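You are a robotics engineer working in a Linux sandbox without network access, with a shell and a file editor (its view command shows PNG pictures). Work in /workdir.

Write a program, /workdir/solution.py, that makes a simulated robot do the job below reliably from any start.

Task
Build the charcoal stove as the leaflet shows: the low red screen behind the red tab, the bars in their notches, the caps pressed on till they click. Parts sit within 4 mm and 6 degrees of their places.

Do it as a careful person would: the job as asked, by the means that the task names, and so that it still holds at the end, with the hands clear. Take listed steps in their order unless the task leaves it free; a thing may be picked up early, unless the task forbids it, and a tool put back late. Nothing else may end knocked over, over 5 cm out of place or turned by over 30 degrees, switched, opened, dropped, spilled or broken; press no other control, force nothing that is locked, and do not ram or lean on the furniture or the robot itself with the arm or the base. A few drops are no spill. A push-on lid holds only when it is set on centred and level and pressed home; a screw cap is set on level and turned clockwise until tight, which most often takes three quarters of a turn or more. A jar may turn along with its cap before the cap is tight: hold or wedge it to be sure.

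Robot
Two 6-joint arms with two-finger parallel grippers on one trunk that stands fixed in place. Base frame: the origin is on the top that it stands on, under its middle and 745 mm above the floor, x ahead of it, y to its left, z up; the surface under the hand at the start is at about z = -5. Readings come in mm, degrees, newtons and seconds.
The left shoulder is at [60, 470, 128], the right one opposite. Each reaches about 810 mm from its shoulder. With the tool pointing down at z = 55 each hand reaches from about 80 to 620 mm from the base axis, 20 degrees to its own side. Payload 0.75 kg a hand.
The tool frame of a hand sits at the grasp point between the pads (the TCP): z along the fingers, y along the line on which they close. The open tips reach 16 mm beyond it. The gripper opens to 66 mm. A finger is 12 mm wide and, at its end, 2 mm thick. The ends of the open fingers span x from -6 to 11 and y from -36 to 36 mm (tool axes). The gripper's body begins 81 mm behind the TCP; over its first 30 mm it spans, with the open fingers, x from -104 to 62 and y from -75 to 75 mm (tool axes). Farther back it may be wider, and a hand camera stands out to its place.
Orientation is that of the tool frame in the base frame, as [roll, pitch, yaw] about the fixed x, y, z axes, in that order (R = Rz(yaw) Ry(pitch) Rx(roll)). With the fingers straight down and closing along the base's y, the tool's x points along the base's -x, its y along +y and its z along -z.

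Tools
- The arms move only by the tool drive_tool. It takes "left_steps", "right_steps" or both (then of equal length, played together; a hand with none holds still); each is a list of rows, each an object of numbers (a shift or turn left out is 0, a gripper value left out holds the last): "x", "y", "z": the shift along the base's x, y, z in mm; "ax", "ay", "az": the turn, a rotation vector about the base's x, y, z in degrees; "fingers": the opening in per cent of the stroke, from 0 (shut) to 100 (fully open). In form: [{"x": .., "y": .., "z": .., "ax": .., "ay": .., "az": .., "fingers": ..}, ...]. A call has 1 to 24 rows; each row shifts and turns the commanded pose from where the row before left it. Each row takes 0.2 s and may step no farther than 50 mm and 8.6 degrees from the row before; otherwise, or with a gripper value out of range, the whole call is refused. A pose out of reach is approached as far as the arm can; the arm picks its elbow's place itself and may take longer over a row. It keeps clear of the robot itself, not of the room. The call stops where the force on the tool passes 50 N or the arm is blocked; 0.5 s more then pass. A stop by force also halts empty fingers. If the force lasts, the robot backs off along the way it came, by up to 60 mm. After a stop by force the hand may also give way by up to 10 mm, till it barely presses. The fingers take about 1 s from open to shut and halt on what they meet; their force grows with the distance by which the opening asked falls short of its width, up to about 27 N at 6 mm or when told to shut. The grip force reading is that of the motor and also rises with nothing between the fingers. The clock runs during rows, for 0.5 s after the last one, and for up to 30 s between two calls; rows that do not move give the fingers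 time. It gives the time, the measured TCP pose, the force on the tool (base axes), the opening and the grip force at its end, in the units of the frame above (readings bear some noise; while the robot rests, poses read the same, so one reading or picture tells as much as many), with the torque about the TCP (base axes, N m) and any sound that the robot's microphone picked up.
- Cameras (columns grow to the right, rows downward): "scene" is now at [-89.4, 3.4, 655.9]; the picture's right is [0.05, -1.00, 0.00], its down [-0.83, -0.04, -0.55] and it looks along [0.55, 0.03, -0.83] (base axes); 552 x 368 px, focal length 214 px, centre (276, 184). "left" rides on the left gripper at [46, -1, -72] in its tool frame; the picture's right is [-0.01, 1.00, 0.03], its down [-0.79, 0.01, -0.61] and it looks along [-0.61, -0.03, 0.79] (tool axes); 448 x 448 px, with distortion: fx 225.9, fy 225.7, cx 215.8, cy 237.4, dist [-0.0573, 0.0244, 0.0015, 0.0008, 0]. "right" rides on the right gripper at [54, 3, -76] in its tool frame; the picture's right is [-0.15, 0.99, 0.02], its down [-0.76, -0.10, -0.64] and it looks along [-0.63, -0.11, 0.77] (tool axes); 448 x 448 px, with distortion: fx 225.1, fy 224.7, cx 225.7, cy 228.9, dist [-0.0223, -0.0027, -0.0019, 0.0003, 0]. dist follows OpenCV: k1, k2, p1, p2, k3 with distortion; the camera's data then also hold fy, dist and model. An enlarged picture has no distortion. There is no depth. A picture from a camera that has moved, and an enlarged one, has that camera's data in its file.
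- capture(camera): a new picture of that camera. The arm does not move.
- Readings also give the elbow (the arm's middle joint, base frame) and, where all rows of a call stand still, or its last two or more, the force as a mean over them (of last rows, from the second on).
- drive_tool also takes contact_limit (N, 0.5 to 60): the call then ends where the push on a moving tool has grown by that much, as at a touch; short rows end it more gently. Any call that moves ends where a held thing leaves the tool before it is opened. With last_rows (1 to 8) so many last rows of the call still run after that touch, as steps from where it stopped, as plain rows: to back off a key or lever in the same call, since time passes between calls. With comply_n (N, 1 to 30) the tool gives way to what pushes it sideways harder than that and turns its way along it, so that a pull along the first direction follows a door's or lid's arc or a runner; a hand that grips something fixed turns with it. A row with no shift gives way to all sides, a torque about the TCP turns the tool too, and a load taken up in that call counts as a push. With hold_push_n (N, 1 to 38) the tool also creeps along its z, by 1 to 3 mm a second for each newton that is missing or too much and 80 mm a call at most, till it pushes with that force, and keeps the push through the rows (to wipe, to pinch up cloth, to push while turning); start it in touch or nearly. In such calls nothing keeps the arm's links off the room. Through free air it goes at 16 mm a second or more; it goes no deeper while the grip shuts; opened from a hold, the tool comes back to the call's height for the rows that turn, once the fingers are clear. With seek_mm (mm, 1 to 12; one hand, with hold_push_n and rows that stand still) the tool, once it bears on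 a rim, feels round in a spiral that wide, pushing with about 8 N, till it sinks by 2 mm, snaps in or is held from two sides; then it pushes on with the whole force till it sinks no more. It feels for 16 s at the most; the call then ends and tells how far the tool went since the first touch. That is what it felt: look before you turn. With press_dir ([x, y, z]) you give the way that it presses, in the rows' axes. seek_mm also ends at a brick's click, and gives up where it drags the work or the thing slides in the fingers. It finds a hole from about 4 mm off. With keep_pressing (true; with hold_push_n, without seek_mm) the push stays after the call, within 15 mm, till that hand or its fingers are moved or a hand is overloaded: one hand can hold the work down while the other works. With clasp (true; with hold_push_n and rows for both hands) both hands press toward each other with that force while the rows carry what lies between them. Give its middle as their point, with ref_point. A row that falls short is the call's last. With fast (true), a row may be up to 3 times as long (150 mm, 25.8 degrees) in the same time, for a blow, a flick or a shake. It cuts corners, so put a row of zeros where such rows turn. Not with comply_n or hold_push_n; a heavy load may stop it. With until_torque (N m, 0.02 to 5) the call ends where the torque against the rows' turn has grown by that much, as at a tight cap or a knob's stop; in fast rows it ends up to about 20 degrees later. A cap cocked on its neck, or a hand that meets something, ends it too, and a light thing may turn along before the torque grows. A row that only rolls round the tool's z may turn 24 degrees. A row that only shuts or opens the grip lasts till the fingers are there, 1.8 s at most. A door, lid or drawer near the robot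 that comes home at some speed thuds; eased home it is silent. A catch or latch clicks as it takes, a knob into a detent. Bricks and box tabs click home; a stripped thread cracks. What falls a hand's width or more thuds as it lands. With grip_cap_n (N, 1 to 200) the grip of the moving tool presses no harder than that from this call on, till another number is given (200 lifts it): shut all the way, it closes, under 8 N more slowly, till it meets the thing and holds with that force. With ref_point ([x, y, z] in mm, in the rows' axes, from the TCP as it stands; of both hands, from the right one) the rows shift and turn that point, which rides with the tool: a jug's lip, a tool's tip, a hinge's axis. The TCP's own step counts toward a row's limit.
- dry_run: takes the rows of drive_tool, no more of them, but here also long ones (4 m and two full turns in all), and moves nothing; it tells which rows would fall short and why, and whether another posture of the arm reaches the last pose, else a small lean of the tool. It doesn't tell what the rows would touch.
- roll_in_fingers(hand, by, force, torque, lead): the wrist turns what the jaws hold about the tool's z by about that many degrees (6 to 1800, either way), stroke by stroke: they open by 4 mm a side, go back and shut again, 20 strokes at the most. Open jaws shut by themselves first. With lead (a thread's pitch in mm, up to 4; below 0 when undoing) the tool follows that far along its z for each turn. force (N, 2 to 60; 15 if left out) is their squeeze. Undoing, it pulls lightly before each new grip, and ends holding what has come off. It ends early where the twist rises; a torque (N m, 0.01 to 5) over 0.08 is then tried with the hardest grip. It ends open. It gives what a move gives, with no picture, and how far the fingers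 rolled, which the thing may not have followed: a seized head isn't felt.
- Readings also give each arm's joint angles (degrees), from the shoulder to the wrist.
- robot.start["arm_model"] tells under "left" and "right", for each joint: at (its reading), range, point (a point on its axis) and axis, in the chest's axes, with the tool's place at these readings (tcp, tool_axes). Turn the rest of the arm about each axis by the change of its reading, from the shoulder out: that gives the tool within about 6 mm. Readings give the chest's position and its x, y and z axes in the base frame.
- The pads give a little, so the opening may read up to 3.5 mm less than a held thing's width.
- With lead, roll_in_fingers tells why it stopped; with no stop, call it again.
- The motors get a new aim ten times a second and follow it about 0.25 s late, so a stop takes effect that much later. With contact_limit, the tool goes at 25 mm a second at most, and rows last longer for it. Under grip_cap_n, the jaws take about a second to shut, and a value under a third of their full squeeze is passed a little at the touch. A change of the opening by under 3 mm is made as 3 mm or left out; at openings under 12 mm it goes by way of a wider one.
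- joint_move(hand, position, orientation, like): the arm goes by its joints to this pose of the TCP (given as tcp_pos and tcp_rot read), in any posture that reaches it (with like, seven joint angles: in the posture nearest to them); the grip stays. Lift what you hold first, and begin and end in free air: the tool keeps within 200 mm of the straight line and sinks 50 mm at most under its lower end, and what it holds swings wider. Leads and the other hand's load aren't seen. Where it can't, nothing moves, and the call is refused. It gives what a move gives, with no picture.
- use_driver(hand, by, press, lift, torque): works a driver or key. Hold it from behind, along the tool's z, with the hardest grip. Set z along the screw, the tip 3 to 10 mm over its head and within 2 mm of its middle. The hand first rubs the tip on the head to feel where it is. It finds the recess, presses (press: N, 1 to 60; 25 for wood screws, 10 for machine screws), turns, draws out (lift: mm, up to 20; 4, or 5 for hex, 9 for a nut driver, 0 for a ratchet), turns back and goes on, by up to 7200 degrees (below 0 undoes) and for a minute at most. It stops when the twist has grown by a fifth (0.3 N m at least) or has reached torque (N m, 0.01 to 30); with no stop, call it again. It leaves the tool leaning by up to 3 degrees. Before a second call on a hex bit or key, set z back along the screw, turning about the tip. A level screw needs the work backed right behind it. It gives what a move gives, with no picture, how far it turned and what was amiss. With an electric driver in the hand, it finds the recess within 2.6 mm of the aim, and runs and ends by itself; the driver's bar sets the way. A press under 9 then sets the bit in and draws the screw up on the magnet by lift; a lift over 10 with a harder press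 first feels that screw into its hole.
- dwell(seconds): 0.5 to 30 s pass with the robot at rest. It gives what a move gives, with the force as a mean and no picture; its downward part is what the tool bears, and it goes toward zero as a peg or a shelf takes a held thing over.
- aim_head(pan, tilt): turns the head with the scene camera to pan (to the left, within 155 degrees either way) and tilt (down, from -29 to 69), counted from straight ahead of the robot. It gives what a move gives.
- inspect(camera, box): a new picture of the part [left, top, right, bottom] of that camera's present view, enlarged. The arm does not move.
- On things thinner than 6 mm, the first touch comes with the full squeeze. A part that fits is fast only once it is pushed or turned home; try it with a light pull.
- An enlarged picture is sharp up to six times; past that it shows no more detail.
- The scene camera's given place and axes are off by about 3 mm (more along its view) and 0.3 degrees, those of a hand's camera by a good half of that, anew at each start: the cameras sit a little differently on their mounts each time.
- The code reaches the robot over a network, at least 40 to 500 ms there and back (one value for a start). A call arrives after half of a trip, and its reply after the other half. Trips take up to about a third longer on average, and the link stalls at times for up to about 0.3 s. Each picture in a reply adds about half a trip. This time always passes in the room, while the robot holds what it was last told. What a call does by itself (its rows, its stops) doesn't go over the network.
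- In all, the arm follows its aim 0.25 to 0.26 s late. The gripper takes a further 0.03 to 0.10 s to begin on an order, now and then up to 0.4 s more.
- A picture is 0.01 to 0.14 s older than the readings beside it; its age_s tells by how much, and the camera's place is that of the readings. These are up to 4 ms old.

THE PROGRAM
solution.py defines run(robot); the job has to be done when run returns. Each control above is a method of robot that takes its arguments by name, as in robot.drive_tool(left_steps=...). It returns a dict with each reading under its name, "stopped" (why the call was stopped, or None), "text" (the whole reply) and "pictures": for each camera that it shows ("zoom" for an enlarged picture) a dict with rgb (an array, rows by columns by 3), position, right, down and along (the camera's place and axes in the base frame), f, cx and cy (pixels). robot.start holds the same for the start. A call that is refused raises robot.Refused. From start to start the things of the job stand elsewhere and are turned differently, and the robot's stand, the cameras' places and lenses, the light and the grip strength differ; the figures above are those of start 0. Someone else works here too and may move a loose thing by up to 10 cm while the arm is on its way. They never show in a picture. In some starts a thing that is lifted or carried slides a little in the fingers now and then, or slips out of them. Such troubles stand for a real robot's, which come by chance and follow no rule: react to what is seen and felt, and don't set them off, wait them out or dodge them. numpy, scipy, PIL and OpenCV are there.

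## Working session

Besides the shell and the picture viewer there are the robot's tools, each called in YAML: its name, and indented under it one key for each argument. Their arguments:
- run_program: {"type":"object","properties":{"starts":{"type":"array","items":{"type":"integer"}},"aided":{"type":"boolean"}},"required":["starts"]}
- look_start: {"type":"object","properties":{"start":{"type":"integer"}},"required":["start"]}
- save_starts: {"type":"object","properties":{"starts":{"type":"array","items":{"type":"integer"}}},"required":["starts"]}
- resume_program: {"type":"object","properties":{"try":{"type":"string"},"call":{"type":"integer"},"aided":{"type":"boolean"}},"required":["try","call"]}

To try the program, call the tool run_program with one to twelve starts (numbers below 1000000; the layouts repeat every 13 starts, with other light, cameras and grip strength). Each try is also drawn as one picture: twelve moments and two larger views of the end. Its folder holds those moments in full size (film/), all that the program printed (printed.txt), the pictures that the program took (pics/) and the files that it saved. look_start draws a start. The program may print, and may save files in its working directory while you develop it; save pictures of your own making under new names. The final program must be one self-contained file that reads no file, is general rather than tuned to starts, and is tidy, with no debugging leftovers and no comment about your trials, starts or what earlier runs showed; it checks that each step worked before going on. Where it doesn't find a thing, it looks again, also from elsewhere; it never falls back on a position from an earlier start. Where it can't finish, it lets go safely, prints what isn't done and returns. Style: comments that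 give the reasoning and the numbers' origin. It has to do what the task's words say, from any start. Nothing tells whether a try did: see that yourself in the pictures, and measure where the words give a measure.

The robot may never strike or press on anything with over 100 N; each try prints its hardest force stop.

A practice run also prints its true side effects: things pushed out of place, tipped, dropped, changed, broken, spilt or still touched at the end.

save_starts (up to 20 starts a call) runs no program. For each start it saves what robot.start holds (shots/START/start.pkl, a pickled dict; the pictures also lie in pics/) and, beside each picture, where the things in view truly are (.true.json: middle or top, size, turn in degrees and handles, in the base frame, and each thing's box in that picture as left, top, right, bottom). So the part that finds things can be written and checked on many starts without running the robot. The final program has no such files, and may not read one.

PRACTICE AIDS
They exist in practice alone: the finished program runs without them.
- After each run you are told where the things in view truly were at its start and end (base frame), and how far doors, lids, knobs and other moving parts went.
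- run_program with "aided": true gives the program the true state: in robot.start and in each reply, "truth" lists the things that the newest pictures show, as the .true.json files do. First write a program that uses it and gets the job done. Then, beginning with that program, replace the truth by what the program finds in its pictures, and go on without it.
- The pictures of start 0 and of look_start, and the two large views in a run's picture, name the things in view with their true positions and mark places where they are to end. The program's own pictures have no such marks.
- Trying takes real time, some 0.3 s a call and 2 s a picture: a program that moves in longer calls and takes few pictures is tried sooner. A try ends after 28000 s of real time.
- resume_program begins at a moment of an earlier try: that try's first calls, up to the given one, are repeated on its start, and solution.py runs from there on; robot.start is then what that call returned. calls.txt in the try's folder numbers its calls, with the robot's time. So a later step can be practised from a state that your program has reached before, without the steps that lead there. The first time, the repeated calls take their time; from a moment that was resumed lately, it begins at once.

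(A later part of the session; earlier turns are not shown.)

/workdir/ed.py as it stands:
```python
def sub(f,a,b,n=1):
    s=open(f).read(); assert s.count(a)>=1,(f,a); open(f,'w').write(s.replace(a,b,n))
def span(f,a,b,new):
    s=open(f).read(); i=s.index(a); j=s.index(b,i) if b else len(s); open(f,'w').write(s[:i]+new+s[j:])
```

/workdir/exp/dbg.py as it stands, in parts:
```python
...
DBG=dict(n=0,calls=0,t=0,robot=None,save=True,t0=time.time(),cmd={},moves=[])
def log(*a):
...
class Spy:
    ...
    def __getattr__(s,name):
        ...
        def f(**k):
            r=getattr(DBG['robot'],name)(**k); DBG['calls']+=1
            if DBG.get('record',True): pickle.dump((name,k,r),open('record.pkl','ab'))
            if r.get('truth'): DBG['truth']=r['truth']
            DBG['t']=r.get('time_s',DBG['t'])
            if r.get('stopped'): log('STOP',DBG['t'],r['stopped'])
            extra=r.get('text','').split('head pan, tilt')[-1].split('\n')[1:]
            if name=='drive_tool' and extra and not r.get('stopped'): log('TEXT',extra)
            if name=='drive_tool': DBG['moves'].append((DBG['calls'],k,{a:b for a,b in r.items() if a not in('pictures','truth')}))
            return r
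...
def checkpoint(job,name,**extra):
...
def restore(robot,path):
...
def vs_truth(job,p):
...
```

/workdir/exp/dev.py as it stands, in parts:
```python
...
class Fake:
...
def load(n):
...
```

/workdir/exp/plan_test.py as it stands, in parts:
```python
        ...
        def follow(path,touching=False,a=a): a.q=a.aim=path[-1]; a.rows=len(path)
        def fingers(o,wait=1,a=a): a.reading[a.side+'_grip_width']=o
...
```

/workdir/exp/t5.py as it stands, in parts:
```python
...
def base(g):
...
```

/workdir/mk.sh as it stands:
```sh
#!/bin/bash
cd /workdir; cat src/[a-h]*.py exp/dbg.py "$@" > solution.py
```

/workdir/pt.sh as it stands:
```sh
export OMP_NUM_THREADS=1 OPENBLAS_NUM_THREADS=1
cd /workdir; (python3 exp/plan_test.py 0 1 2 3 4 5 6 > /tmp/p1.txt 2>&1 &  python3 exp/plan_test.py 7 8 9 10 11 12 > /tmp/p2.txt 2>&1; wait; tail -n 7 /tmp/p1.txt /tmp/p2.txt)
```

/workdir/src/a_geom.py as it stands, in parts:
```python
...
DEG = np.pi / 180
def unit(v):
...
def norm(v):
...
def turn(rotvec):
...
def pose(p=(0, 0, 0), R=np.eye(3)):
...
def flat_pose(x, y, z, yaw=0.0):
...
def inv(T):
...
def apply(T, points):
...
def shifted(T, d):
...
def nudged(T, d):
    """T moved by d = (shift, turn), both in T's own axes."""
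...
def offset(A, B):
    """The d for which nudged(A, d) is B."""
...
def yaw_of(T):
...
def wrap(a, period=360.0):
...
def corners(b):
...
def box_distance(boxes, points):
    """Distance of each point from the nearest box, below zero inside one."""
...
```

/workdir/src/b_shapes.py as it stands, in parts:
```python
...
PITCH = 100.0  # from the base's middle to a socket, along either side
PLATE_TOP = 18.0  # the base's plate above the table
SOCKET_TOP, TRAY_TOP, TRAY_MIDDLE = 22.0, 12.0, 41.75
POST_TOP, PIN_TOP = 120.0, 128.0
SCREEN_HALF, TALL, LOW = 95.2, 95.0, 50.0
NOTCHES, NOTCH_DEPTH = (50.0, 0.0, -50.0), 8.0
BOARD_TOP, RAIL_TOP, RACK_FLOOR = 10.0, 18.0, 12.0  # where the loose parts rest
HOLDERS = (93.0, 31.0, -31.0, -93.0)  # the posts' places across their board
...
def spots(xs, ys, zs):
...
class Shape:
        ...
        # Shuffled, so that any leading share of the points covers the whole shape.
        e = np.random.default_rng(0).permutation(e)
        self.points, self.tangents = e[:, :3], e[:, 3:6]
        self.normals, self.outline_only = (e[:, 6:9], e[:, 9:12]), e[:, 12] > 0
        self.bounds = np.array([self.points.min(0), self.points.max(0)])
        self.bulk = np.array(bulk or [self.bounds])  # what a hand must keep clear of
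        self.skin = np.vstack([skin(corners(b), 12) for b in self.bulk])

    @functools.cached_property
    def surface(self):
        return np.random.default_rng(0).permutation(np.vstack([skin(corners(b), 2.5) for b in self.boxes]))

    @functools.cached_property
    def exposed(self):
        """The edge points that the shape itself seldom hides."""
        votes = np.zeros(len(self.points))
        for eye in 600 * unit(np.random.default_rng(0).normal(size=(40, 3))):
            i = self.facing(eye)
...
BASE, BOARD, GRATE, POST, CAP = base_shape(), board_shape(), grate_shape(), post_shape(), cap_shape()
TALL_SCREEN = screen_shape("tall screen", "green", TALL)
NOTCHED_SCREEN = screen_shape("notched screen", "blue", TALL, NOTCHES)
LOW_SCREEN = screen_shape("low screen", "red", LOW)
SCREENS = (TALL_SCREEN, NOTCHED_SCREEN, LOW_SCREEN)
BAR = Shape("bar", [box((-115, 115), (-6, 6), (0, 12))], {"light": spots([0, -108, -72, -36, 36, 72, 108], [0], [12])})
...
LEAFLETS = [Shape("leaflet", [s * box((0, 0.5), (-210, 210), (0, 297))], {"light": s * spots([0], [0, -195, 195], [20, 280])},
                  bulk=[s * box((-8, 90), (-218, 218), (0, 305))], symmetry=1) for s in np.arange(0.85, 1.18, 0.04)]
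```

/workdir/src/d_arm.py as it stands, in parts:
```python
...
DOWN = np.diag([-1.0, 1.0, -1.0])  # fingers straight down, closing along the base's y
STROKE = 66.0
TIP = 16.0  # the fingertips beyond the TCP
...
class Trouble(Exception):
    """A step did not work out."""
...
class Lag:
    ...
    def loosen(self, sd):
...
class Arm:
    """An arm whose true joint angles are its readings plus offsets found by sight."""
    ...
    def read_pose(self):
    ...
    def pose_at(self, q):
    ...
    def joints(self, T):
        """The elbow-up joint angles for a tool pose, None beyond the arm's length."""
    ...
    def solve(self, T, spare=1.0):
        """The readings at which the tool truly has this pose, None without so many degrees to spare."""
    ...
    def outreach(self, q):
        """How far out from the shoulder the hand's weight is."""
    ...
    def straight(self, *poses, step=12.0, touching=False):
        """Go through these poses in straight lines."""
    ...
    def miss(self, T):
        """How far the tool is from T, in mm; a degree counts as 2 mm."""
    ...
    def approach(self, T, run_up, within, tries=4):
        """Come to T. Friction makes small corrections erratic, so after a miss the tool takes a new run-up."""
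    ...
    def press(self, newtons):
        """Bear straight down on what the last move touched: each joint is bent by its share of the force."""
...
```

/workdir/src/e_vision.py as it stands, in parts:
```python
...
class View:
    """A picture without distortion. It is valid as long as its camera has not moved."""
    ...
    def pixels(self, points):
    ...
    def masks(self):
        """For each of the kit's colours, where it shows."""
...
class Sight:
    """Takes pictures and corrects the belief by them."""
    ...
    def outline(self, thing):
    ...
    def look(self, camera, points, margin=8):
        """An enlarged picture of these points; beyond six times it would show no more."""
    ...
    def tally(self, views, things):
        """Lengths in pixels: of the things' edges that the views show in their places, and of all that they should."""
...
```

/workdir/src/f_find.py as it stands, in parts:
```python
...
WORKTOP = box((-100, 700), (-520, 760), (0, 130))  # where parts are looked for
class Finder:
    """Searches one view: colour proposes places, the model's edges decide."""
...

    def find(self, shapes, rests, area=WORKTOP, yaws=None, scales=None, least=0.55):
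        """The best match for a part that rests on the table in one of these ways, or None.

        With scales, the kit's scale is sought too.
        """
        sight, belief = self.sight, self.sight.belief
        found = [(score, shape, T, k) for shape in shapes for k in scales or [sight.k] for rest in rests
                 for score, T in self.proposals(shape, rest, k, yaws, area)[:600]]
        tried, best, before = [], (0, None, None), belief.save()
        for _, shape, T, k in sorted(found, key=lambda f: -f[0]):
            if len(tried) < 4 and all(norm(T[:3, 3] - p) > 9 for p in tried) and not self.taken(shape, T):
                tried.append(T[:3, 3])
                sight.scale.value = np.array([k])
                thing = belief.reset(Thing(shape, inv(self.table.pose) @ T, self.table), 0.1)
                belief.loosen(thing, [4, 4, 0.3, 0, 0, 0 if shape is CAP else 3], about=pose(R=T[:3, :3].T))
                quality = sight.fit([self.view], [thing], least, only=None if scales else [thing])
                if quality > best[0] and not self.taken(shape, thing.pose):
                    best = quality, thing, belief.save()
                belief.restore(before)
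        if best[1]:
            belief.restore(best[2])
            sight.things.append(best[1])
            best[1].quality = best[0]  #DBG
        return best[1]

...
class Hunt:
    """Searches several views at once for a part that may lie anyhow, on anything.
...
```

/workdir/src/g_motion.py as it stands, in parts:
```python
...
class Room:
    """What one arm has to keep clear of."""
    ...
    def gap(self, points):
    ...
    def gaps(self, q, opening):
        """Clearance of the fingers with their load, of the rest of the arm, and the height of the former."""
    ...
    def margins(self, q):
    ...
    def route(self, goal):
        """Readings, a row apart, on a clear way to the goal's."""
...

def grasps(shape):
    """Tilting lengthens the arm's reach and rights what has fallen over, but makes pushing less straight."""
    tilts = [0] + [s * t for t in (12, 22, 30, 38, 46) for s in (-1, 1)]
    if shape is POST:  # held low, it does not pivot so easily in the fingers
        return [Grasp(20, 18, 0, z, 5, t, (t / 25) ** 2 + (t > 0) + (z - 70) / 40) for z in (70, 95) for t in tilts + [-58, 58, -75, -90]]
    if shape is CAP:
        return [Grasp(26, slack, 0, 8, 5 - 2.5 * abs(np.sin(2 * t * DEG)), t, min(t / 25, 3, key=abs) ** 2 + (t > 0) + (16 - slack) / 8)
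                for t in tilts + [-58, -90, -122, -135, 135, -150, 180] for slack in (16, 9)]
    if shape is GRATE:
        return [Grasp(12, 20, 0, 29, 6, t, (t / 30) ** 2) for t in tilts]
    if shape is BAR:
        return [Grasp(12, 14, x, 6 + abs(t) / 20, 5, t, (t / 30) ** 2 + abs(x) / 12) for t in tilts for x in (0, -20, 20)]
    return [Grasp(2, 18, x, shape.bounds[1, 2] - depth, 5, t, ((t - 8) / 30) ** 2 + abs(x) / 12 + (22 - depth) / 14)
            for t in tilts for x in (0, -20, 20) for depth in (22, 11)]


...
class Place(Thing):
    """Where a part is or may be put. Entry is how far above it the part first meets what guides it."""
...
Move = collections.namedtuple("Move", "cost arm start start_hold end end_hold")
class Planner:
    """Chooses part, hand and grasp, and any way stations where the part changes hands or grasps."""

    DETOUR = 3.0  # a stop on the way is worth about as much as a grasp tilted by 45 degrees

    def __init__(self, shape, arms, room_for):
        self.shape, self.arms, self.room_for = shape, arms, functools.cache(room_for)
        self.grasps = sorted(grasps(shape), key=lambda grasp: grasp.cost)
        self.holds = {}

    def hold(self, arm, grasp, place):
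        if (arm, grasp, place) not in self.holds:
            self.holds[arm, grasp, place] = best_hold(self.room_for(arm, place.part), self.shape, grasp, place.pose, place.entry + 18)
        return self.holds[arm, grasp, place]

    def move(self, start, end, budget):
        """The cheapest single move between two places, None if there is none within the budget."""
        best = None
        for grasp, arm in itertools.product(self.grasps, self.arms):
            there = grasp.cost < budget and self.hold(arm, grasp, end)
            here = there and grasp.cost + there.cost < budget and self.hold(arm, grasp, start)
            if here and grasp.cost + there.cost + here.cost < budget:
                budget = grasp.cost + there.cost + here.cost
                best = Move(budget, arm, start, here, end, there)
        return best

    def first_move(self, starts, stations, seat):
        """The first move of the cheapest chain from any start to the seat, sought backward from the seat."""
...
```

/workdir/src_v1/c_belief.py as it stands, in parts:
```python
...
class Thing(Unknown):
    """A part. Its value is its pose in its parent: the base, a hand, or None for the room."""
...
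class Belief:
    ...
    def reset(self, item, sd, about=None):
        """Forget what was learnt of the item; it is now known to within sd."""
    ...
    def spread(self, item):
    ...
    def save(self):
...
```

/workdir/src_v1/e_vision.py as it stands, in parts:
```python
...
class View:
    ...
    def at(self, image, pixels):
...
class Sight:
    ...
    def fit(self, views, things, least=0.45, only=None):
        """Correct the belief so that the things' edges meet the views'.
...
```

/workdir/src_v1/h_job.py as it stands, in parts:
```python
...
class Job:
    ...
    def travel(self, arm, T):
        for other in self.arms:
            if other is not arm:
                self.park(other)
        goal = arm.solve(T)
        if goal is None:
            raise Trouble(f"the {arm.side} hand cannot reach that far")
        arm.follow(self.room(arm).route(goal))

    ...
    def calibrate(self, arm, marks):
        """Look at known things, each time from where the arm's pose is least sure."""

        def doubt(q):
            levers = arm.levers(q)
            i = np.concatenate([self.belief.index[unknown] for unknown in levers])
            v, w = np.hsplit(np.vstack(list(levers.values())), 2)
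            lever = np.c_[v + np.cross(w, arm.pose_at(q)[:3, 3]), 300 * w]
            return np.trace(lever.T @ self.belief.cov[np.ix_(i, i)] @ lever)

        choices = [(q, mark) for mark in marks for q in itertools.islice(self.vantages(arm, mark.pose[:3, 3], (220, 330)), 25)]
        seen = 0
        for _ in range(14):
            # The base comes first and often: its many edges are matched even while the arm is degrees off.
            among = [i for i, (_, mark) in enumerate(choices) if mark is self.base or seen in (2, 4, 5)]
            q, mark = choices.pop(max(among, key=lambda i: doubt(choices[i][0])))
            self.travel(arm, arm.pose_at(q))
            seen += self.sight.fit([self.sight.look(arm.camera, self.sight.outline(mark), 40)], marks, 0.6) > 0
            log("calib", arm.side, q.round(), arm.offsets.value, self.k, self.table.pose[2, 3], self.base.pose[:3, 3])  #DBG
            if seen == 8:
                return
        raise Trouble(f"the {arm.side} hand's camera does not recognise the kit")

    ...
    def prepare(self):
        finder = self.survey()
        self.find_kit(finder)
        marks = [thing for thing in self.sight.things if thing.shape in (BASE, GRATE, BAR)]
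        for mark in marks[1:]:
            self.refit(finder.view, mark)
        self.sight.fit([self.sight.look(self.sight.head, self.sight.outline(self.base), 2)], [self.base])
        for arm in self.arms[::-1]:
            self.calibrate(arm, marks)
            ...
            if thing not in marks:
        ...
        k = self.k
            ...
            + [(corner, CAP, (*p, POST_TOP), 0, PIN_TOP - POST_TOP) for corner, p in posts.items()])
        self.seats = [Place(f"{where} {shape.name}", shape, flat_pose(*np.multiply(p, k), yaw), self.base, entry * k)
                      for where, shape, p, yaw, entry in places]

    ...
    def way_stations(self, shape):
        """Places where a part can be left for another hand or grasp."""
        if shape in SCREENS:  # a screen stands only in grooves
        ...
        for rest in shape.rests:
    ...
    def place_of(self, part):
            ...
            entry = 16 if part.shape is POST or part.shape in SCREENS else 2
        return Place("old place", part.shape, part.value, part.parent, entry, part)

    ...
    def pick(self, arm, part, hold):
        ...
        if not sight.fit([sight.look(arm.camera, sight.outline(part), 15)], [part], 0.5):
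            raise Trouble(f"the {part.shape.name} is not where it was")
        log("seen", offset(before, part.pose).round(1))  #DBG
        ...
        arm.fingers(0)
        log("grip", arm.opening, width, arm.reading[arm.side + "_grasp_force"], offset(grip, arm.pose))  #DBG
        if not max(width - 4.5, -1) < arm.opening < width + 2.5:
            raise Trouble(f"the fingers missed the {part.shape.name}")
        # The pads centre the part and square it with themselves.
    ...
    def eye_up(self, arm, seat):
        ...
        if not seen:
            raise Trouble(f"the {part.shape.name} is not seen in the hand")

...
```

```bash
cd /workdir && rm src/h_job.py && cat > src/h_shop.py <<'E'
# ----------------------------------------------------------------------------
# The workshop: what is where
# ----------------------------------------------------------------------------
KIT = {GRATE: 2, POST: 4, TALL_SCREEN: 1, NOTCHED_SCREEN: 2, LOW_SCREEN: 1, BAR: 3, CAP: 4}


def around(point, reach):
    return np.array([point - reach, point + reach])


class Workshop:
    def __init__(self, robot):
        self.belief = Belief()
        self.arms = [Arm(robot, side, self.belief) for side in ("left", "right")]
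        self.sight = Sight(robot, self.belief, self.arms)
        self.table = self.belief.reset(Thing(None, flat_pose(0, 0, -5)), [0, 0, 5, 0, 0, 0])
        self.base = self.overview = None
        self.seats, self.strays = [], set()

    @property
    def k(self):
        return self.sight.k

    def room(self, arm, without=None):
        return Room(self.sight, self.table, arm, without)

    def parts(self, *shapes):
        return [thing for thing in self.sight.things if thing.shape in shapes]

    # ---- getting about

    def park(self, arm):
        """A resting hand waits high up at its side, out of the head's sight lines, with its camera on the table's middle."""
        lens = arm.robot.start["pictures"][arm.side]
        dip = 14 + np.arctan(lens["cy"] / lens["f"]) / DEG  # the picture's top passes over a screen held above the stove
        side = np.sign(arm.shoulder[1])
        camera = pose((260, 410 * side, 450), turn(Z * -78 * side) @ turn(Y * (90 + dip)) @ turn(Z * -90))
        goal = arm.joints(camera @ inv(arm.camera.value))
        if abs(arm.q - goal).max() > 5:
            arm.follow(self.room(arm).route(goal))
            arm.fingers(STROKE)

    def travel(self, arm, T):
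        for other in self.arms:
            if other is not arm:
                self.park(other)
        goal = arm.solve(T)
        if goal is None:
            raise Trouble(f"the {arm.side} hand cannot reach that far")
        arm.follow(self.room(arm).route(goal))

    def vantages(self, arm, point):
        """Readings, in random order, at which the hand's camera looks at the point from free air; near ones come first."""
        room, random = self.room(arm), self.sight.random
        sight_line = turn(Y * -17) @ Z  # the middle of what the fingers never hide
        for distance in np.r_[random.uniform(220, 330, 400), random.uniform(330, 500, 400)]:
            R = turn(np.r_[random.normal(0, 22, 2), 0]) @ turn(Z * random.uniform(-180, 180)) @ DOWN
            q = arm.solve(pose(point - R @ (arm.camera.value[:3, 3] + sight_line * distance), R), spare=10)
            if q is not None and q[0] < 85 and arm.outreach(q) < 590 and (R @ sight_line)[2] < -0.65 and room.margins(q).min() > 28:
                yield q

    # ---- getting to know the room

    def survey(self):
        """Wide views, from the head first and then from the resting hands."""
        for arm in self.arms:
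            self.park(arm)
        self.overview = self.sight.survey(self.sight.head, np.vstack([spots([x], [-450, 720], [z]) for x, z in ((-20, 0), (650, 150))]))
        yield self.overview
        for arm in self.arms:
            yield self.sight.survey(arm.camera, spots([80, 520], [-250, 330], [0, 150]))

    def find_kit(self, view):
        """Look for everything where it waits in a kit that is laid out."""
        sight, belief, find = self.sight, self.belief, Finder(self.sight, view, self.table).find
        self.base = find([BASE], flat_pose(0, 0, PLATE_TOP), scales=(0.93, 1.0, 1.07))
        if not self.base:
            return False
        belief.loosen(self.base, np.multiply([6, 6, 0.3, 0, 0, 0.3], 1 if view is self.overview else 6))
        k = self.k
        find(LEAFLETS, pose(R=turn(Y * 30)), around(self.base.pose[:3, 3] + 200 * X, [80, 200, 0]), range(-24, 25, 2), least=0.4)
        board = find([BOARD], pose(), yaws=range(-60, 60, 2), least=0.35)
        if board:
            for y in HOLDERS:
                post = belief.reset(Thing(POST, board.value @ flat_pose(0, y * k, BOARD_TOP * k), self.table), [2.5, 2.5, 0.3, 0.3, 0.3, 3])
                if sight.fit([view], [post], 0.35, only=[post]):
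                    sight.things.append(post)
            for shape, x, z, reach in ((CAP, -100, BOARD_TOP, [100, 150, 0]), (BAR, -190, RAIL_TOP, 85)):
                for _ in range(KIT[shape]):
                    find([shape], flat_pose(0, 0, z * k), around(apply(board.pose, x * k * X), reach))
        racked = flat_pose(0, 0, RACK_FLOOR * k)
        low = find([LOW_SCREEN], racked)
        for shape in (NOTCHED_SCREEN, NOTCHED_SCREEN, TALL_SCREEN) if low else ():  # they stand side by side
            find([shape], racked, around(low.pose[:3, 3], 150), yaw_of(low.pose) + np.arange(-6, 7, 2), least=0.4)
        for _ in range(KIT[GRATE]):
            find([GRATE], pose())
        return True

    def calibrate(self, arm, marks):
        """Look at known things, each time from where the arm's pose is least sure."""

        def doubt(q):
            levers = arm.levers(q)
            i = np.concatenate([self.belief.index[unknown] for unknown in levers])
            v, w = np.hsplit(np.vstack(list(levers.values())), 2)
            lever = np.c_[v + np.cross(w, arm.pose_at(q)[:3, 3]), 300 * w]
            return np.trace(lever.T @ self.belief.cov[np.ix_(i, i)] @ lever)

        choices = [(tuple(q), mark) for mark in marks for q in itertools.islice(self.vantages(arm, mark.pose[:3, 3]), 25)]
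        seen = 0
        for _ in range(min(16, len(choices))):
            # The base comes first and often: its many edges are matched even while the arm is degrees off.
            q, mark = max(choices, key=lambda c: (c[1] is self.base or seen in (2, 4, 5), doubt(np.array(c[0]))))
            choices.remove((q, mark))
            with contextlib.suppress(Trouble):
                self.travel(arm, arm.pose_at(np.array(q)))
                seen += self.sight.fit([self.sight.look(arm.camera, self.sight.outline(mark), 40)], marks, 0.6) > 0
            log("calib", arm.side, np.round(q), arm.offsets.value, self.k, self.table.pose[2, 3], self.base.pose[:3, 3])  #DBG
            if seen == 8:
                break
        if seen < 4:
            raise Trouble(f"the {arm.side} hand's camera does not recognise the kit")

    def refit(self, thing, only=None):
        """Match a thing afresh in the overview, so that its pose hangs together with that camera's errors."""
        self.belief.reset(thing, [0, 0, 0, 2.5 if thing.shape in SCREENS else 0.05, 0.05, 0])
        self.belief.loosen(thing, [9, 9, 0.3, 0, 0, 1.5], about=pose(R=thing.pose[:3, :3].T))
        self.sight.fit([self.overview], [thing], 0.35, only)

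    def prepare(self):
        if not any(self.find_kit(view) for _ in range(2) for view in self.survey()):
            raise Trouble("the stove's base is not found")
        marks = self.parts(BASE, GRATE, BAR)
        for mark in marks[1:]:
            self.refit(mark)
        self.sight.fit([self.sight.look(self.sight.head, self.sight.outline(self.base), 2)], [self.base])
        for arm in self.arms:
            self.calibrate(arm, marks)
        for thing in self.sight.things:  # the head camera is now known better, and with it all that it saw
            if thing not in marks:
                self.refit(thing, only=[thing])
        self.lay_out_seats()

    def lay_out_seats(self):
        """The parts' places on the base, in the leaflet's order."""
        sides = {"back": (1, 0), "left": (0, 1), "right": (0, -1), "front": (-1, 0)}
        posts = {f"{a} {b}": PITCH * np.add(sides[a], sides[b]) for a in ("back", "front") for b in ("left", "right")}
        drop = POST_TOP - SOCKET_TOP
        places = (
            [(side, GRATE, (0, TRAY_MIDDLE * sides[side][1], 0), 0, TRAY_TOP) for side in ("right", "left")]
            + [(corner, POST, (*p, 0), 0, SOCKET_TOP) for corner, p in posts.items()]
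            + [(side, shape, (*np.multiply(sides[side], PITCH), SOCKET_TOP), 90 * sides[side][0], drop) for side, shape in (
                ("back", TALL_SCREEN), ("right", NOTCHED_SCREEN), ("left", NOTCHED_SCREEN), ("front", LOW_SCREEN))]
            + [(row, BAR, (x, 0, SOCKET_TOP + TALL - NOTCH_DEPTH), 90, NOTCH_DEPTH)
               for row, x in zip(("back", "middle", "front"), NOTCHES)]
            + [(corner, CAP, (*p, POST_TOP), 0, PIN_TOP - POST_TOP) for corner, p in posts.items()])
        self.seats = [Place(f"{where} {shape.name}", shape, flat_pose(*np.multiply(p, self.k), yaw), self.base, entry * self.k)
                      for where, shape, p, yaw, entry in places]

    # ---- keeping track

    def seated_pose(self, T, place):
        """Of the poses that a part's symmetry allows at a place, the nearest to T."""
        spin = yaw_of(inv(place.pose) @ T)
        return place.pose @ flat_pose(0, 0, 0, spin - wrap(spin, 360 / place.shape.symmetry))

    def misfit(self, part, place):
        """How far each corner of the part's underside is from where the place has it."""
        underside = corners(part.shape.bounds)[::2] * self.k
        return apply(part.pose, underside) - apply(self.seated_pose(part.pose, place), underside)

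    def sits(self, part, seat):
        """Within the task's 4 mm and 6 degrees, with some room for the error of sight."""
        d = offset(self.seated_pose(part.pose, seat), part.pose)
        return norm(d[:3]) < 3.2 and norm(d[3:]) < 5 and self.misfit(part, seat)[:, 2].max() < 4.5

    def unsettle(self, part):
        """Allow for a small shift, which is hardest to notice along the part's length."""
        size = part.shape.bounds[1] - part.shape.bounds[0]
        self.belief.loosen(part, np.r_[2 + size / 35, 2, 2, 2], about=pose(part.shape.bounds.mean(0)))

    def recognise(self, views, part, suspect):
        """Whether the part is still about where it was. Its pose is changed only if another matches clearly better."""
        hits, total = self.sight.tally(views, [part])
        if total < 100 and not suspect:  # hidden
            return True
        before, saved = hits / max(total, 60), self.belief.save()
        self.unsettle(part)
        moved = self.sight.fit(views, [part], max(0.55, before + (-0.02 if suspect else 0.05)), only=[part])
        if not moved:
            self.belief.restore(saved)
        log("stock", part.shape.name, part.pose[:3, 3], round(total), before, moved, vs_truth(self, part))  #DBG
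        return moved or before > 0.35

    def hunt(self, views, area):
        """Search for the missing parts. Returns the shapes that are missing still."""
        for shape, count in KIT.items():
            while len(self.parts(shape)) < count and (part := Hunt(self.sight, views, self.table, shape).find(area)):
                self.strays.add(part)
                log("hunted", part.shape.name, part.pose[:3, 3], part.pose[:3, 2], vs_truth(self, part))  #DBG
        return [shape for shape, count in KIT.items() if len(self.parts(shape)) < count]

    def take_stock(self, suspect=None):
        """See where all the parts are now, and which seats are filled."""
        sight, views = self.sight, list(self.survey())
        sight.fit(views, [self.base] + [seat.part for seat in self.seats if seat.part], 0.3)
        debug_stock(self, views, suspect)  #DBG
        spot = self.base.pose[:3, 3]
        for part in sorted(self.parts(*KIT), key=lambda part: part is not suspect):
            if not self.recognise(views, part, part is suspect):
                sight.things.remove(part)
                spot = part.pose[:3, 3] * [1, 1, 0]
        missing = self.hunt(views, around(spot, 200)) and self.hunt(views, WORKTOP)
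        # What is inside or behind something shows only to a hand that comes over it.
        for point, arm in itertools.product([self.base.pose[:3, 3], spot] * 2, self.arms):
            q = next(self.vantages(arm, point), None) if missing else None
            if q is not None:
                self.travel(arm, arm.pose_at(q))
                missing = self.hunt([self.overview, sight.look(arm.camera, corners(around(point, 200)))], around(point, 200))
        for seat in self.seats:
            seat.part = next((part for part in self.parts(seat.shape) if self.sits(part, seat)), None)


E
cat > src/i_build.py <<'E'
# ----------------------------------------------------------------------------
# Building
# ----------------------------------------------------------------------------
class Builder(Workshop):
    def __init__(self, robot):
        super().__init__(robot)
        self.mishaps = collections.Counter()  # by arm and grasp
        self.clicked = set()  # the caps that were heard to click

    def vacant(self):
        return [seat for seat in self.seats if not seat.part]

    # ---- choosing part, hand and grasp

    def way_stations(self, shape):
        """Places where a part can be left for another hand or grasp."""
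        if shape in SCREENS:  # a screen stands only in grooves
            return [Place("way station", shape, seat.value, self.base, seat.entry) for seat in self.vacant() if seat.shape in SCREENS
                    and all(norm((part.pose - seat.pose)[:2, 3]) > 30 for part in self.parts(*SCREENS))]
        room, view, stations = self.room(self.arms[0]), self.overview, []

        def drawback(p):  # both hands reach best in front of the robot, and the table should look bare
            patch = view.pixels(apply(self.table.pose, p + spots(range(-30, 31, 6), range(-30, 31, 6), [0])))
            return norm((p - 150 * X) * [1, 2, 0]) - 300 * view.at(view.masks["plain"], patch).mean()

        grid = sorted(spots(range(90, 420, 30), range(-150, 151, 30), [0]), key=drawback)
        for rest in shape.rests:
            upright = rest[2, 2] > 0.5
            for yaw in np.arange(0, 360 / (shape.symmetry if upright else 1), 45):
                R = turn(Z * yaw) @ rest
                points = shape.skin * self.k @ R.T
                chosen = []
                for p in np.array(grid) - Z * points[:, 2].min():
                    if (len(chosen) < (3 if upright else 1) and all(norm(p - other) > 55 for other in chosen)
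                            and room.gap(apply(self.table.pose, p + points)) > 30):
                        chosen.append(p)
                stations += [Place("way station", shape, pose(p, R), self.table, 0.0) for p in chosen]
        return stations

    def depth_of(self, part):
        """How far the part has to rise to be free of what is round it."""
        room, points = self.room(self.arms[0], part), apply(part.pose, part.shape.skin * self.k)
        least = 16 if part.shape is POST or part.shape in SCREENS else 0  # holders and rack
        return max([least] + [h + 2 for h in range(0, 130, 2) if room.gap(points + Z * h) < 1])

    def plan(self, seat):
        """The next move toward filling the seat. What has strayed is taken first, before it gets in the way."""
        loose = [part for part in self.parts(seat.shape) if all(other.part is not part for other in self.seats)]
        planner, stations = Planner(seat.shape, self.arms, self.room, self.mishaps), self.way_stations(seat.shape)
        for parts in ([part for part in loose if part in self.strays], loose):
            starts = [Place("old place", part.shape, part.value, part.parent, self.depth_of(part), part) for part in parts]
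            move = starts and planner.first_move(starts, stations, seat)
            if move:
                log("plan", seat.name, "->", move.end.name, move.arm.side, move.start.pose[:3, 3].round(), move.start.entry, move.end_hold.grasp.point, move.end_hold.grasp.tilt, move.cost)  #DBG
                return move
        raise Trouble(f"no {seat.shape.name} is {'within reach' if loose else 'found'}")

    # ---- picking up

    def pick(self, arm, place, hold):
        sight, belief, part, width = self.sight, self.belief, place.part, hold.grasp.width * self.k
        self.travel(arm, part.pose @ hold.back)
        if arm.opening < STROKE - 5:
            arm.fingers(STROKE)
        belief.loosen(part, [2, 2, 0.3, 2 if part.shape in SCREENS else 0.2, 0.2, 4 if part.shape is POST else 1])
        before = part.pose  #DBG
        if not sight.fit([sight.look(arm.camera, sight.outline(part), 15)], [part], 0.5):
            raise Trouble(f"the {part.shape.name} is not where it was")
        log("seen", offset(before, part.pose).round(1), vs_truth(self, part))  #DBG
        arm.fingers(width + hold.grasp.slack)
        grip, way = part.pose @ hold.tool, unit((part.pose @ (hold.back - hold.tool))[:3, 3])
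        arm.straight(part.pose @ hold.back, shifted(grip, 20 * way))
        arm.approach(grip, 12 * way, 1.8, tries=3)
        if arm.miss(grip) > 5:
            raise Trouble(f"the fingers do not get round the {part.shape.name}")
        arm.fingers(0)
        log("grip", arm.opening, width, arm.reading[arm.side + "_grasp_force"], offset(grip, arm.pose))  #DBG
        if not width - 4.5 < arm.opening < width + 2.5:
            raise Trouble(f"the fingers missed the {part.shape.name}")
        # The pads centre the part and square it with themselves.
        d = offset(grip, arm.pose) * [1, 0, 1, 0, 1, 0]
        place.value, part.value, part.parent, arm.load, arm.clicked = part.value, inv(nudged(hold.tool, d)), arm, part, False
        belief.reset(part, [1.5, 1.2, 1.5, 1, 2, 1], about=inv(part.value) @ pose(10 * Z))

    # ---- putting in

    def above(self, arm, place, hold, height):
        """The tool's pose with its load so high over the place, turned as the hold has it."""
        held = arm.load.value
        return shifted(self.seated_pose(place.pose @ hold.tool @ held, place) @ inv(held), Z * height)

    def neighbours(self, place):
        """The base and the parts that guide a part into this place."""
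        way = apply(place.pose, place.shape.skin * self.k)
        return [self.base] + [seat.part for seat in self.seats if seat.part and box_distance(
            seat.shape.bulk * self.k, apply(inv(seat.pose), way)).min() < 4]

    def close_ups(self, *things):
        points = np.vstack([self.sight.outline(thing) for thing in things])
        return [self.sight.look(camera, points, 10) for camera in self.sight.names]

    def eye_up(self, arm, place):
        """See how the load sits in the fingers, and how the hand stands to the stove. Returns the corners' heights."""
        part, views = arm.load, self.close_ups(arm.load, place)
        before = part.value  #DBG
        self.sight.fit(views, self.neighbours(place), 0.55)
        for doubt in (1, 3):  # between the pads a part can slide two ways and pivot
            self.belief.loosen(part, [3 * doubt, 0.2, 3 * doubt, 0.3, 4 * doubt, 0.3], about=inv(part.value) @ pose(10 * Z))
            if self.sight.fit(views, [part], 0.65 if doubt == 1 else 0.45):
                log("inhand", offset(inv(before), inv(part.value)).round(1), self.belief.spread(part).round(1), "misfit", self.misfit(part, place)[[0, 3]].ravel(), vs_truth(self, part))  #DBG
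                return self.misfit(part, place)[:, 2]
        raise Trouble(f"the {part.shape.name} is not seen in the hand")

    def enter(self, arm, place, hold):
        """Bring the load over the place and thread it into what guides it."""
        above = functools.partial(self.above, arm, place, hold)
        arm.straight(shifted(arm.pose, Z * (self.depth_of(arm.load) + 16)), step=8, touching=True)
        self.travel(arm, above(place.entry + 20))
        self.eye_up(arm, place)
        if not place.entry:
            return
        for attempt in range(7):
            aside = turn(Z * 72 * attempt) @ X * (1.2 if attempt > 1 else 0)  # after two misses, feel round
            arm.approach(shifted(above(place.entry + 8), aside), 12 * Z, 1.8)
            arm.straight(shifted(above(max(place.entry - 9, -1)), aside), step=3, touching=True)
            if arm.clicked or self.eye_up(arm, place).max() < max(place.entry - 2.5, 2):
                return
            arm.straight(shifted(arm.pose, 12 * Z), above(place.entry + 20), step=6)
        raise Trouble(f"the {arm.load.shape.name} does not go in")

    def bear_down(self, arm, forces, done):
        for newtons in forces:
            if done() or norm(arm.reading[arm.side + "_force"]) > 40:  # the robot breaks off at 50 N
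                break
            arm.press(newtons)
        if newtons > forces[0]:
            arm.press(0)

    def lower(self, arm, place, hold):
        """Let the load down its guides, stage by stage so that it is straightened before it wedges."""
        part, above = arm.load, functools.partial(self.above, arm, place, hold)

        def height():
            return self.misfit(part, place)[:, 2].mean()

        for _ in range(8):
            if height() < 18:
                break
            aim = max(height() - 28, 8)
            arm.straight(above(aim), step=5, touching=True)
            if self.eye_up(arm, place).mean() > aim + 7:
                arm.straight(above(height() + 2), step=5, touching=True)
        else:
            raise Trouble(f"the {part.shape.name} is wedged")
        arm.straight(above(-1), step=4, touching=True)
        if part.shape is CAP and place in self.seats:
            self.bear_down(arm, range(8, 50, 5), lambda: arm.clicked)
        else:
            self.bear_down(arm, (4, 8), lambda: height() < 1.2)

    def thumb(self, arm, cap):
        """Press a cap on with the shut fingertips."""
        T = pose(apply(cap.pose, Z * 16 * self.k) - TIP * arm.pose[:3, 2], arm.pose[:3, :3])
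        arm.fingers(0)
        arm.straight(shifted(T, 22 * Z))
        arm.approach(shifted(T, 10 * Z), 12 * Z, 2)
        arm.straight(T, step=4, touching=True)
        self.bear_down(arm, range(8, 55, 5), lambda: arm.clicked)
        arm.straight(shifted(T, 25 * Z))

    def let_go(self, arm, hold):
        """Open the fingers and draw them back the way they came."""
        part, arm.load = arm.load, None
        if part:
            part.value, part.parent = inv(self.table.pose) @ part.pose, self.table
            self.belief.reset(part, 1)
        arm.fingers(hold.grasp.width * self.k + hold.grasp.slack)
        arm.straight(arm.pose @ inv(hold.tool) @ hold.back)

    def put(self, arm, place, hold):
        part = arm.load
        self.enter(arm, place, hold)
        with contextlib.suppress(Trouble):  # what wedges slides home once it is let go; pulling would lift the posts
            self.lower(arm, place, hold)
        self.let_go(arm, hold)
        part.value, part.parent = inv(place.parent.pose) @ self.seated_pose(part.pose, place), place.parent
        if part.shape is CAP and place in self.seats:
            for _ in range(2):
                if not arm.clicked:
                    self.thumb(arm, part)
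            if arm.clicked:
                self.clicked.add(place)
        self.unsettle(part)
        seen = self.sight.fit(self.close_ups(part), [part])
        log("placed", seen, self.misfit(part, place)[[0, 3]].ravel(), arm.clicked, vs_truth(self, part))  #DBG
        if not seen or place in self.seats and not self.sits(part, place):
            raise Trouble(f"the {part.shape.name} does not sit right")
        place.part = part

    def set_down(self, arm):
        """The last resort: lower the load onto whatever is under it."""
        room, T = self.room(arm), arm.pose
        while (q := arm.solve(shifted(T, -3 * Z))) is not None and min(room.gaps(q, arm.opening)) > 0:
            T = shifted(T, -3 * Z)
        arm.straight(T, step=5, touching=True)

    # ---- the whole job

    def carry_out(self, move):
        """Make a move. However it ends, the hand is empty afterwards."""
        arm, grasp = move.arm, move.end_hold.grasp
        try:
            self.pick(arm, move.start, move.start_hold)
            held = arm.opening
            for place, hold in [(move.end, move.end_hold)] * 2 + [(move.start, move.start_hold)]:
                try:
                    return self.put(arm, place, hold)
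                except Trouble as trouble:
                    if not arm.load or arm.opening < min(held - 1, 0.7 * held) or place is move.start:
                        raise
                    print("Trying again:", trouble)
                    self.mishaps[arm, grasp] += 1
        except Trouble:
            self.mishaps[arm, grasp] += 0.5
            if arm.load and arm.opening > 1:
                with contextlib.suppress(Trouble):
                    self.set_down(arm)
            self.let_go(arm, move.start_hold)
            raise

    def build(self):
        """Fill the seats in their order. Stock is taken at first, after every setback, and at the end."""
        suspect = None
        for _ in range(20):
            try:
                self.take_stock(suspect)
                if not self.vacant():
                    return
                for seat in self.vacant():
                    for _ in range(6):  # way stations and second tries included
                        if not seat.part:
                            move = self.plan(seat)
                            suspect = move.start.part
                            self.carry_out(move)
                            suspect = None
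                    if not seat.part:
                        raise Trouble(f"the {seat.name} does not get to its seat")
            except Trouble as trouble:
                print("Setback:", trouble)

    def undone(self):
        if not self.seats:
            return ["the whole stove"]
        silent = [seat for seat in self.seats if seat.shape is CAP and seat.part and seat not in self.clicked]
        return [seat.name for seat in self.vacant()] + [f"{seat.name} (no click heard)" for seat in silent]


def run(robot):
    robot = Spy(robot)  #DBG
    builder = Builder(robot)
    try:
        builder.prepare()
        checkpoint(builder, "prep")  #DBG
        builder.build()
    except (Trouble, robot.Refused) as trouble:
        print("Giving up:", trouble)
    for arm in builder.arms:
        with contextlib.suppress(Trouble, robot.Refused):
            builder.park(arm)
    undone = builder.undone()
    print("Not done: " + ", ".join(undone) if undone else "The stove is built.")
E
python3 - <<'E'
from ed import *
f='src/f_find.py'
sub(f,'def find(self, shapes, rests, area','def find(self, shapes, rest, area')
sub(f,'rests on the table in one of these ways, or None','rests so on the table, or None')
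sub(f,' for k in scales or [sight.k] for rest in rests\n',' for k in scales or [sight.k]\n')
f='src/g_motion.py'
sub(f,'def grasps(shape):','@functools.cache\ndef grasps(shape):')
sub(f,'((t - 8) / 30) ** 2 + abs(x) / 12 + (22','((t - 8) / 25) ** 2 + abs(x) / 3 + (22')
sub(f,'''    def __init__(self, shape, arms, room_for):
        self.shape, self.arms, self.room_for = shape, arms, functools.cache(room_for)''','''    def __init__(self, shape, arms, room_for, mishaps):
        self.shape, self.arms, self.room_for, self.mishaps = shape, arms, functools.cache(room_for), mishaps''')
span(f,'            there = grasp.cost < budget','                best = Move(','''            cost = grasp.cost + self.mishaps[arm, grasp]
            there = cost < budget and self.hold(arm, grasp, end)
            here = there and cost + there.cost < budget and self.hold(arm, grasp, start)
            if here and cost + there.cost + here.cost < budget:
                budget = cost + there.cost + here.cost
''')
sub(f,'place.entry + 18','place.entry + 20')
open('exp/dbg.py','a').write('''
_print=print
def print(*a,**k):
    if 'file' not in k: log('PRINT',*a)
    _print(*a,**k)
def debug_stock(job,views,suspect):
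    if not DBG['save']: return
    n=DBG['calls']; os.makedirs('dbg',exist_ok=True)
    for v in views: Image.fromarray(v.rgb).save(f'dbg/stock{n}_{job.sight.names[v.camera]}.jpg',quality=90)
    pickle.dump((job,suspect,[(v.rgb,v.f,v.centre+.5,v.camera) for v in views],DBG.get('truths')),open(f'stock{n}.pkl','wb'))
    pickle.dump(DBG['moves'],open('moves.pkl','wb'))
    log('time',DBG['t'],time.time()-DBG['t0'],time.process_time())
''')
sub('exp/dbg.py',"            if r.get('truth'): DBG['truth']=r['truth']\n","            if r.get('truth'): DBG['truth']=r['truth']; DBG['truths']=(DBG.get('truths',[])+[r['truth']])[-30:]\n")
E
sed -i 's/\[a-h\]/[a-i]/' mk.sh; cat exp/plan_test.py; python3 -c "
import json; t=json.load(open('shots/0/pics/000_scene.true.json')); print(str(t)[:600])"; df -h /workdir | tail -1; du -sh runs
```

```text
exec(open('/workdir/exp/dev.py').read())
def log(*a): pass
def debug_move(*a): pass
def job_for(n):
    import os
    start,readings,rgb,f,c=pickle.load(open(f'/workdir/sv/{n}.pkl','rb'))
    job=Job(Fake(start))
    for a,rd in zip(job.arms,readings): a.reading=dict(rd); a.q=a.aim=a.joints(a.read_pose())
    v=View(rgb,f,c,job.sight.head,job.arms)
    job.survey=lambda:Finder(job.sight,v,job.table); job.calibrate=lambda *a:None; job.sight.look=lambda *a:v
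    job.prepare()
    for a in job.arms:
        def follow(path,touching=False,a=a): a.q=a.aim=path[-1]; a.rows=len(path)
        def fingers(o,wait=1,a=a): a.reading[a.side+'_grip_width']=o
        a.follow,a.fingers=follow,fingers
    return job
def pretend(job,seat,cost,arm,start,h0,goal,h1):
    k=job.k; part=start.part
    job.travel(arm,part.pose@h0.back); arm.fingers(h0.grasp.width*k); arm.straight(part.pose@h0.tool); lift=start.entry+16
    part.value,part.parent,arm.load=inv(h0.tool),arm,part; arm.straight(shifted(arm.pose,Z*lift))
    G=job.goal(arm,goal,h1); job.travel(arm,shifted(G,Z*(goal.entry+18))); rows=arm.rows; arm.straight(G); o=arm.outreach(arm.q)
    part.value,part.parent,arm.load=inv(goal.parent.pose)@part.pose,goal.parent,None
    arm.fingers(h0.grasp.width*k+h0.grasp.slack); arm.straight(goal.pose@h1.back); goal.part=part
    return f"{part.shape.name[0]}{'' if goal is seat else '*'}:{arm.side[0].upper()}{h1.grasp.tilt}"+(f'x{h1.grasp.point[0]:.0f}' if h1.grasp.point[0] else '')+(f'({cost:.1f})' if cost>1.5 else '')
if __name__=='__main__':
  for n in map(int,sys.argv[1:]):
    job=job_for(n); out=[]; t=time.time()
    try:
        for seat in job.seats:
            for i in range(4):
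                if seat.part: break
                out.append(pretend(job,seat,*job.plan(seat)))
    except Trouble as e: out.append(f'TROUBLE {seat.name}: {e}')
    print(n,f'{time.time()-t:.0f}s',' '.join(out),flush=True)
{'time_s': 0.0, 'things': [{'name': 'coal grate', 'centre': [310.0, 311.0, 15.0], 'size': [78.0, 162.0, 40.0], 'yaw': 82.0, 'tilt': 0, 'foot_top_z': [-5.0, 35.0], 'box': [176, 170, 215, 213]}, {'name': 'coal grate', 'centre': [321.0, 451.0, 15.0], 'size': [78.0, 162.0, 40.0], 'yaw': 56.0, 'tilt': 0, 'foot_top_z': [-5.0, 35.0], 'box': [132, 166, 184, 209]}, {'name': 'low screen', 'centre': [478.0, 376.0, 34.0], 'size': [199.0, 2.0, 52.0], 'yaw': 86.0, 'tilt': 0, 'foot_top_z': [8.0, 60.0], 'box': [161, 142, 215, 156]}, {'name': 'notched screen', 'centre': [516.0, 374.0, 57.0], 'size': [199.0, 2.
/dev/vda        252G  2.7G   79G   4% /
1.2G	runs
```

```bash
cd /workdir && cat > exp/plan_test.py <<'E'
exec(open('/workdir/exp/dev.py').read())
def log(*a): pass
def debug_move(*a): pass
def job_for(n):
    start,readings,rgb,f,c=pickle.load(open(f'/workdir/sv/{n}.pkl','rb'))
    job=Builder(Fake(start))
    for a,rd in zip(job.arms,readings): a.reading=dict(rd); a.q=a.aim=a.joints(a.read_pose())
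    v=job.overview=View(rgb,f,c,job.sight.head,job.arms)
    def cal(arm,marks): job.v=getattr(job,'v',[])+[len(list(itertools.islice(job.vantages(arm,job.base.pose[:3,3]),25)))]
    job.survey=lambda:[v]; job.calibrate=cal; job.sight.look=lambda *a:v
    for a in job.arms:
        def follow(path,touching=False,a=a): a.q=a.aim=path[-1]; a.rows=len(path)
        def fingers(o,wait=1,a=a): a.reading[a.side+'_grip_width']=o
        a.follow,a.fingers=follow,fingers
    for a in job.arms: job.park(a)
    job.prepare()
    return job
def pretend(job,seat,cost,arm,start,h0,goal,h1):
    k=job.k; part=start.part
    job.travel(arm,part.pose@h0.back); arm.fingers(h0.grasp.width*k); arm.straight(part.pose@h0.tool); lift=start.entry+16
    part.value,part.parent,arm.load=inv(h0.tool),arm,part; arm.straight(shifted(arm.pose,Z*lift))
    G=job.above(arm,goal,h1,0); job.travel(arm,shifted(G,Z*(goal.entry+20))); rows=arm.rows; arm.straight(G); o=arm.outreach(arm.q)
    job.let_go(arm,h1); goal.part=part
    return f"{part.shape.name[0]}{'' if goal is seat else '*'}:{arm.side[0].upper()}{h1.grasp.tilt}"+(f'x{h1.grasp.point[0]:.0f}' if h1.grasp.point[0] else '')+(f'({cost:.1f})' if cost>2.5 else '')
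if __name__=='__main__':
  for n in map(int,sys.argv[1:]):
    job=job_for(n); out=[]; t=time.time()
    try:
        for seat in job.seats:
            for i in range(4):
                if seat.part: break
                out.append(pretend(job,seat,*job.plan(seat)))
    except Trouble as e: out.append(f'TROUBLE {seat.name}: {e}')
    print(n,len(job.sight.things),job.v,f'{time.time()-t:.0f}s',' '.join(out),flush=True)
E
bash pt.sh
```

```text
==> /tmp/p1.txt <==
0 20 [25, 25] 45s g:L-12 g:L0 p*:R0 p*:R-30(3.7) p:L38(4.9) p:R-22 p*:R0 p*:R-30(3.7) p:L38(4.7) p:R0 t:L30 n*:L0 n:L38(5.8) n:L12 l:L0 b:R38(7.1) TROUBLE middle bar: the right hand finds no clear way
1 20 [25, 25] 61s g:L0 g:L22 p*:R0 p*:R-30(3.7) p:L38(5.0) p:R-38(4.5) p*:R0 p*:R-30(3.7) p:L38(4.8) p:R0 t:L22 n:L30(3.8) n:L12 l:L0 b:L-38x-20(6.3) b:R38(5.0) b:R-38(2.9) c*:R0 TROUBLE back left cap: the right hand finds no clear way
2 20 [25, 19] 31s g:L0 g:L0 p*:R-12 p:L-30(3.7) p:L-12 p*:R-22 p:L-46(7.3) p:L0 t:L12 n:L0 n:L12 l:L0 b:L-12 b:L-22 b:L-22 c:L-22 c:L-30(3.0) c*:R0 c:L-30(5.6) c:L0
3 20 [25, 25] 19s g:L0 g:L0 p*:R0 TROUBLE back left post: the right hand finds no clear way
4 20 [25, 11] 14s g:L0 g:L0 TROUBLE back left post: the right hand finds no clear way
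5 20 [25, 25] 11s g:L-12 g:L0 p*:R-12 p*:R-12 TROUBLE back left post: no post is within reach
6 20 [25, 25] 13s g:L0 g:L0 TROUBLE back left post: the right hand finds no clear way

==> /tmp/p2.txt <==
7 20 [25, 25] 12s g:L0 g:L0 TROUBLE back left post: the right hand finds no clear way
8 20 [25, 25] 19s g:L-12 g:L0 p*:R0 TROUBLE back left post: the right hand finds no clear way
9 20 [25, 25] 22s g:L22 g:L0 p*:R0 TROUBLE back left post: the right hand finds no clear way
10 20 [25, 25] 22s g:L0 g:L0 p*:R0 p:L-46(7.6) TROUBLE back right post: the left hand finds no clear way
11 20 [25, 25] 19s g:L0 g:L0 p*:R0 TROUBLE back left post: the right hand finds no clear way
12 20 [25, 25] 21s g:L-12 g:L0 p*:R0 TROUBLE back left post: the right hand finds no clear way
```

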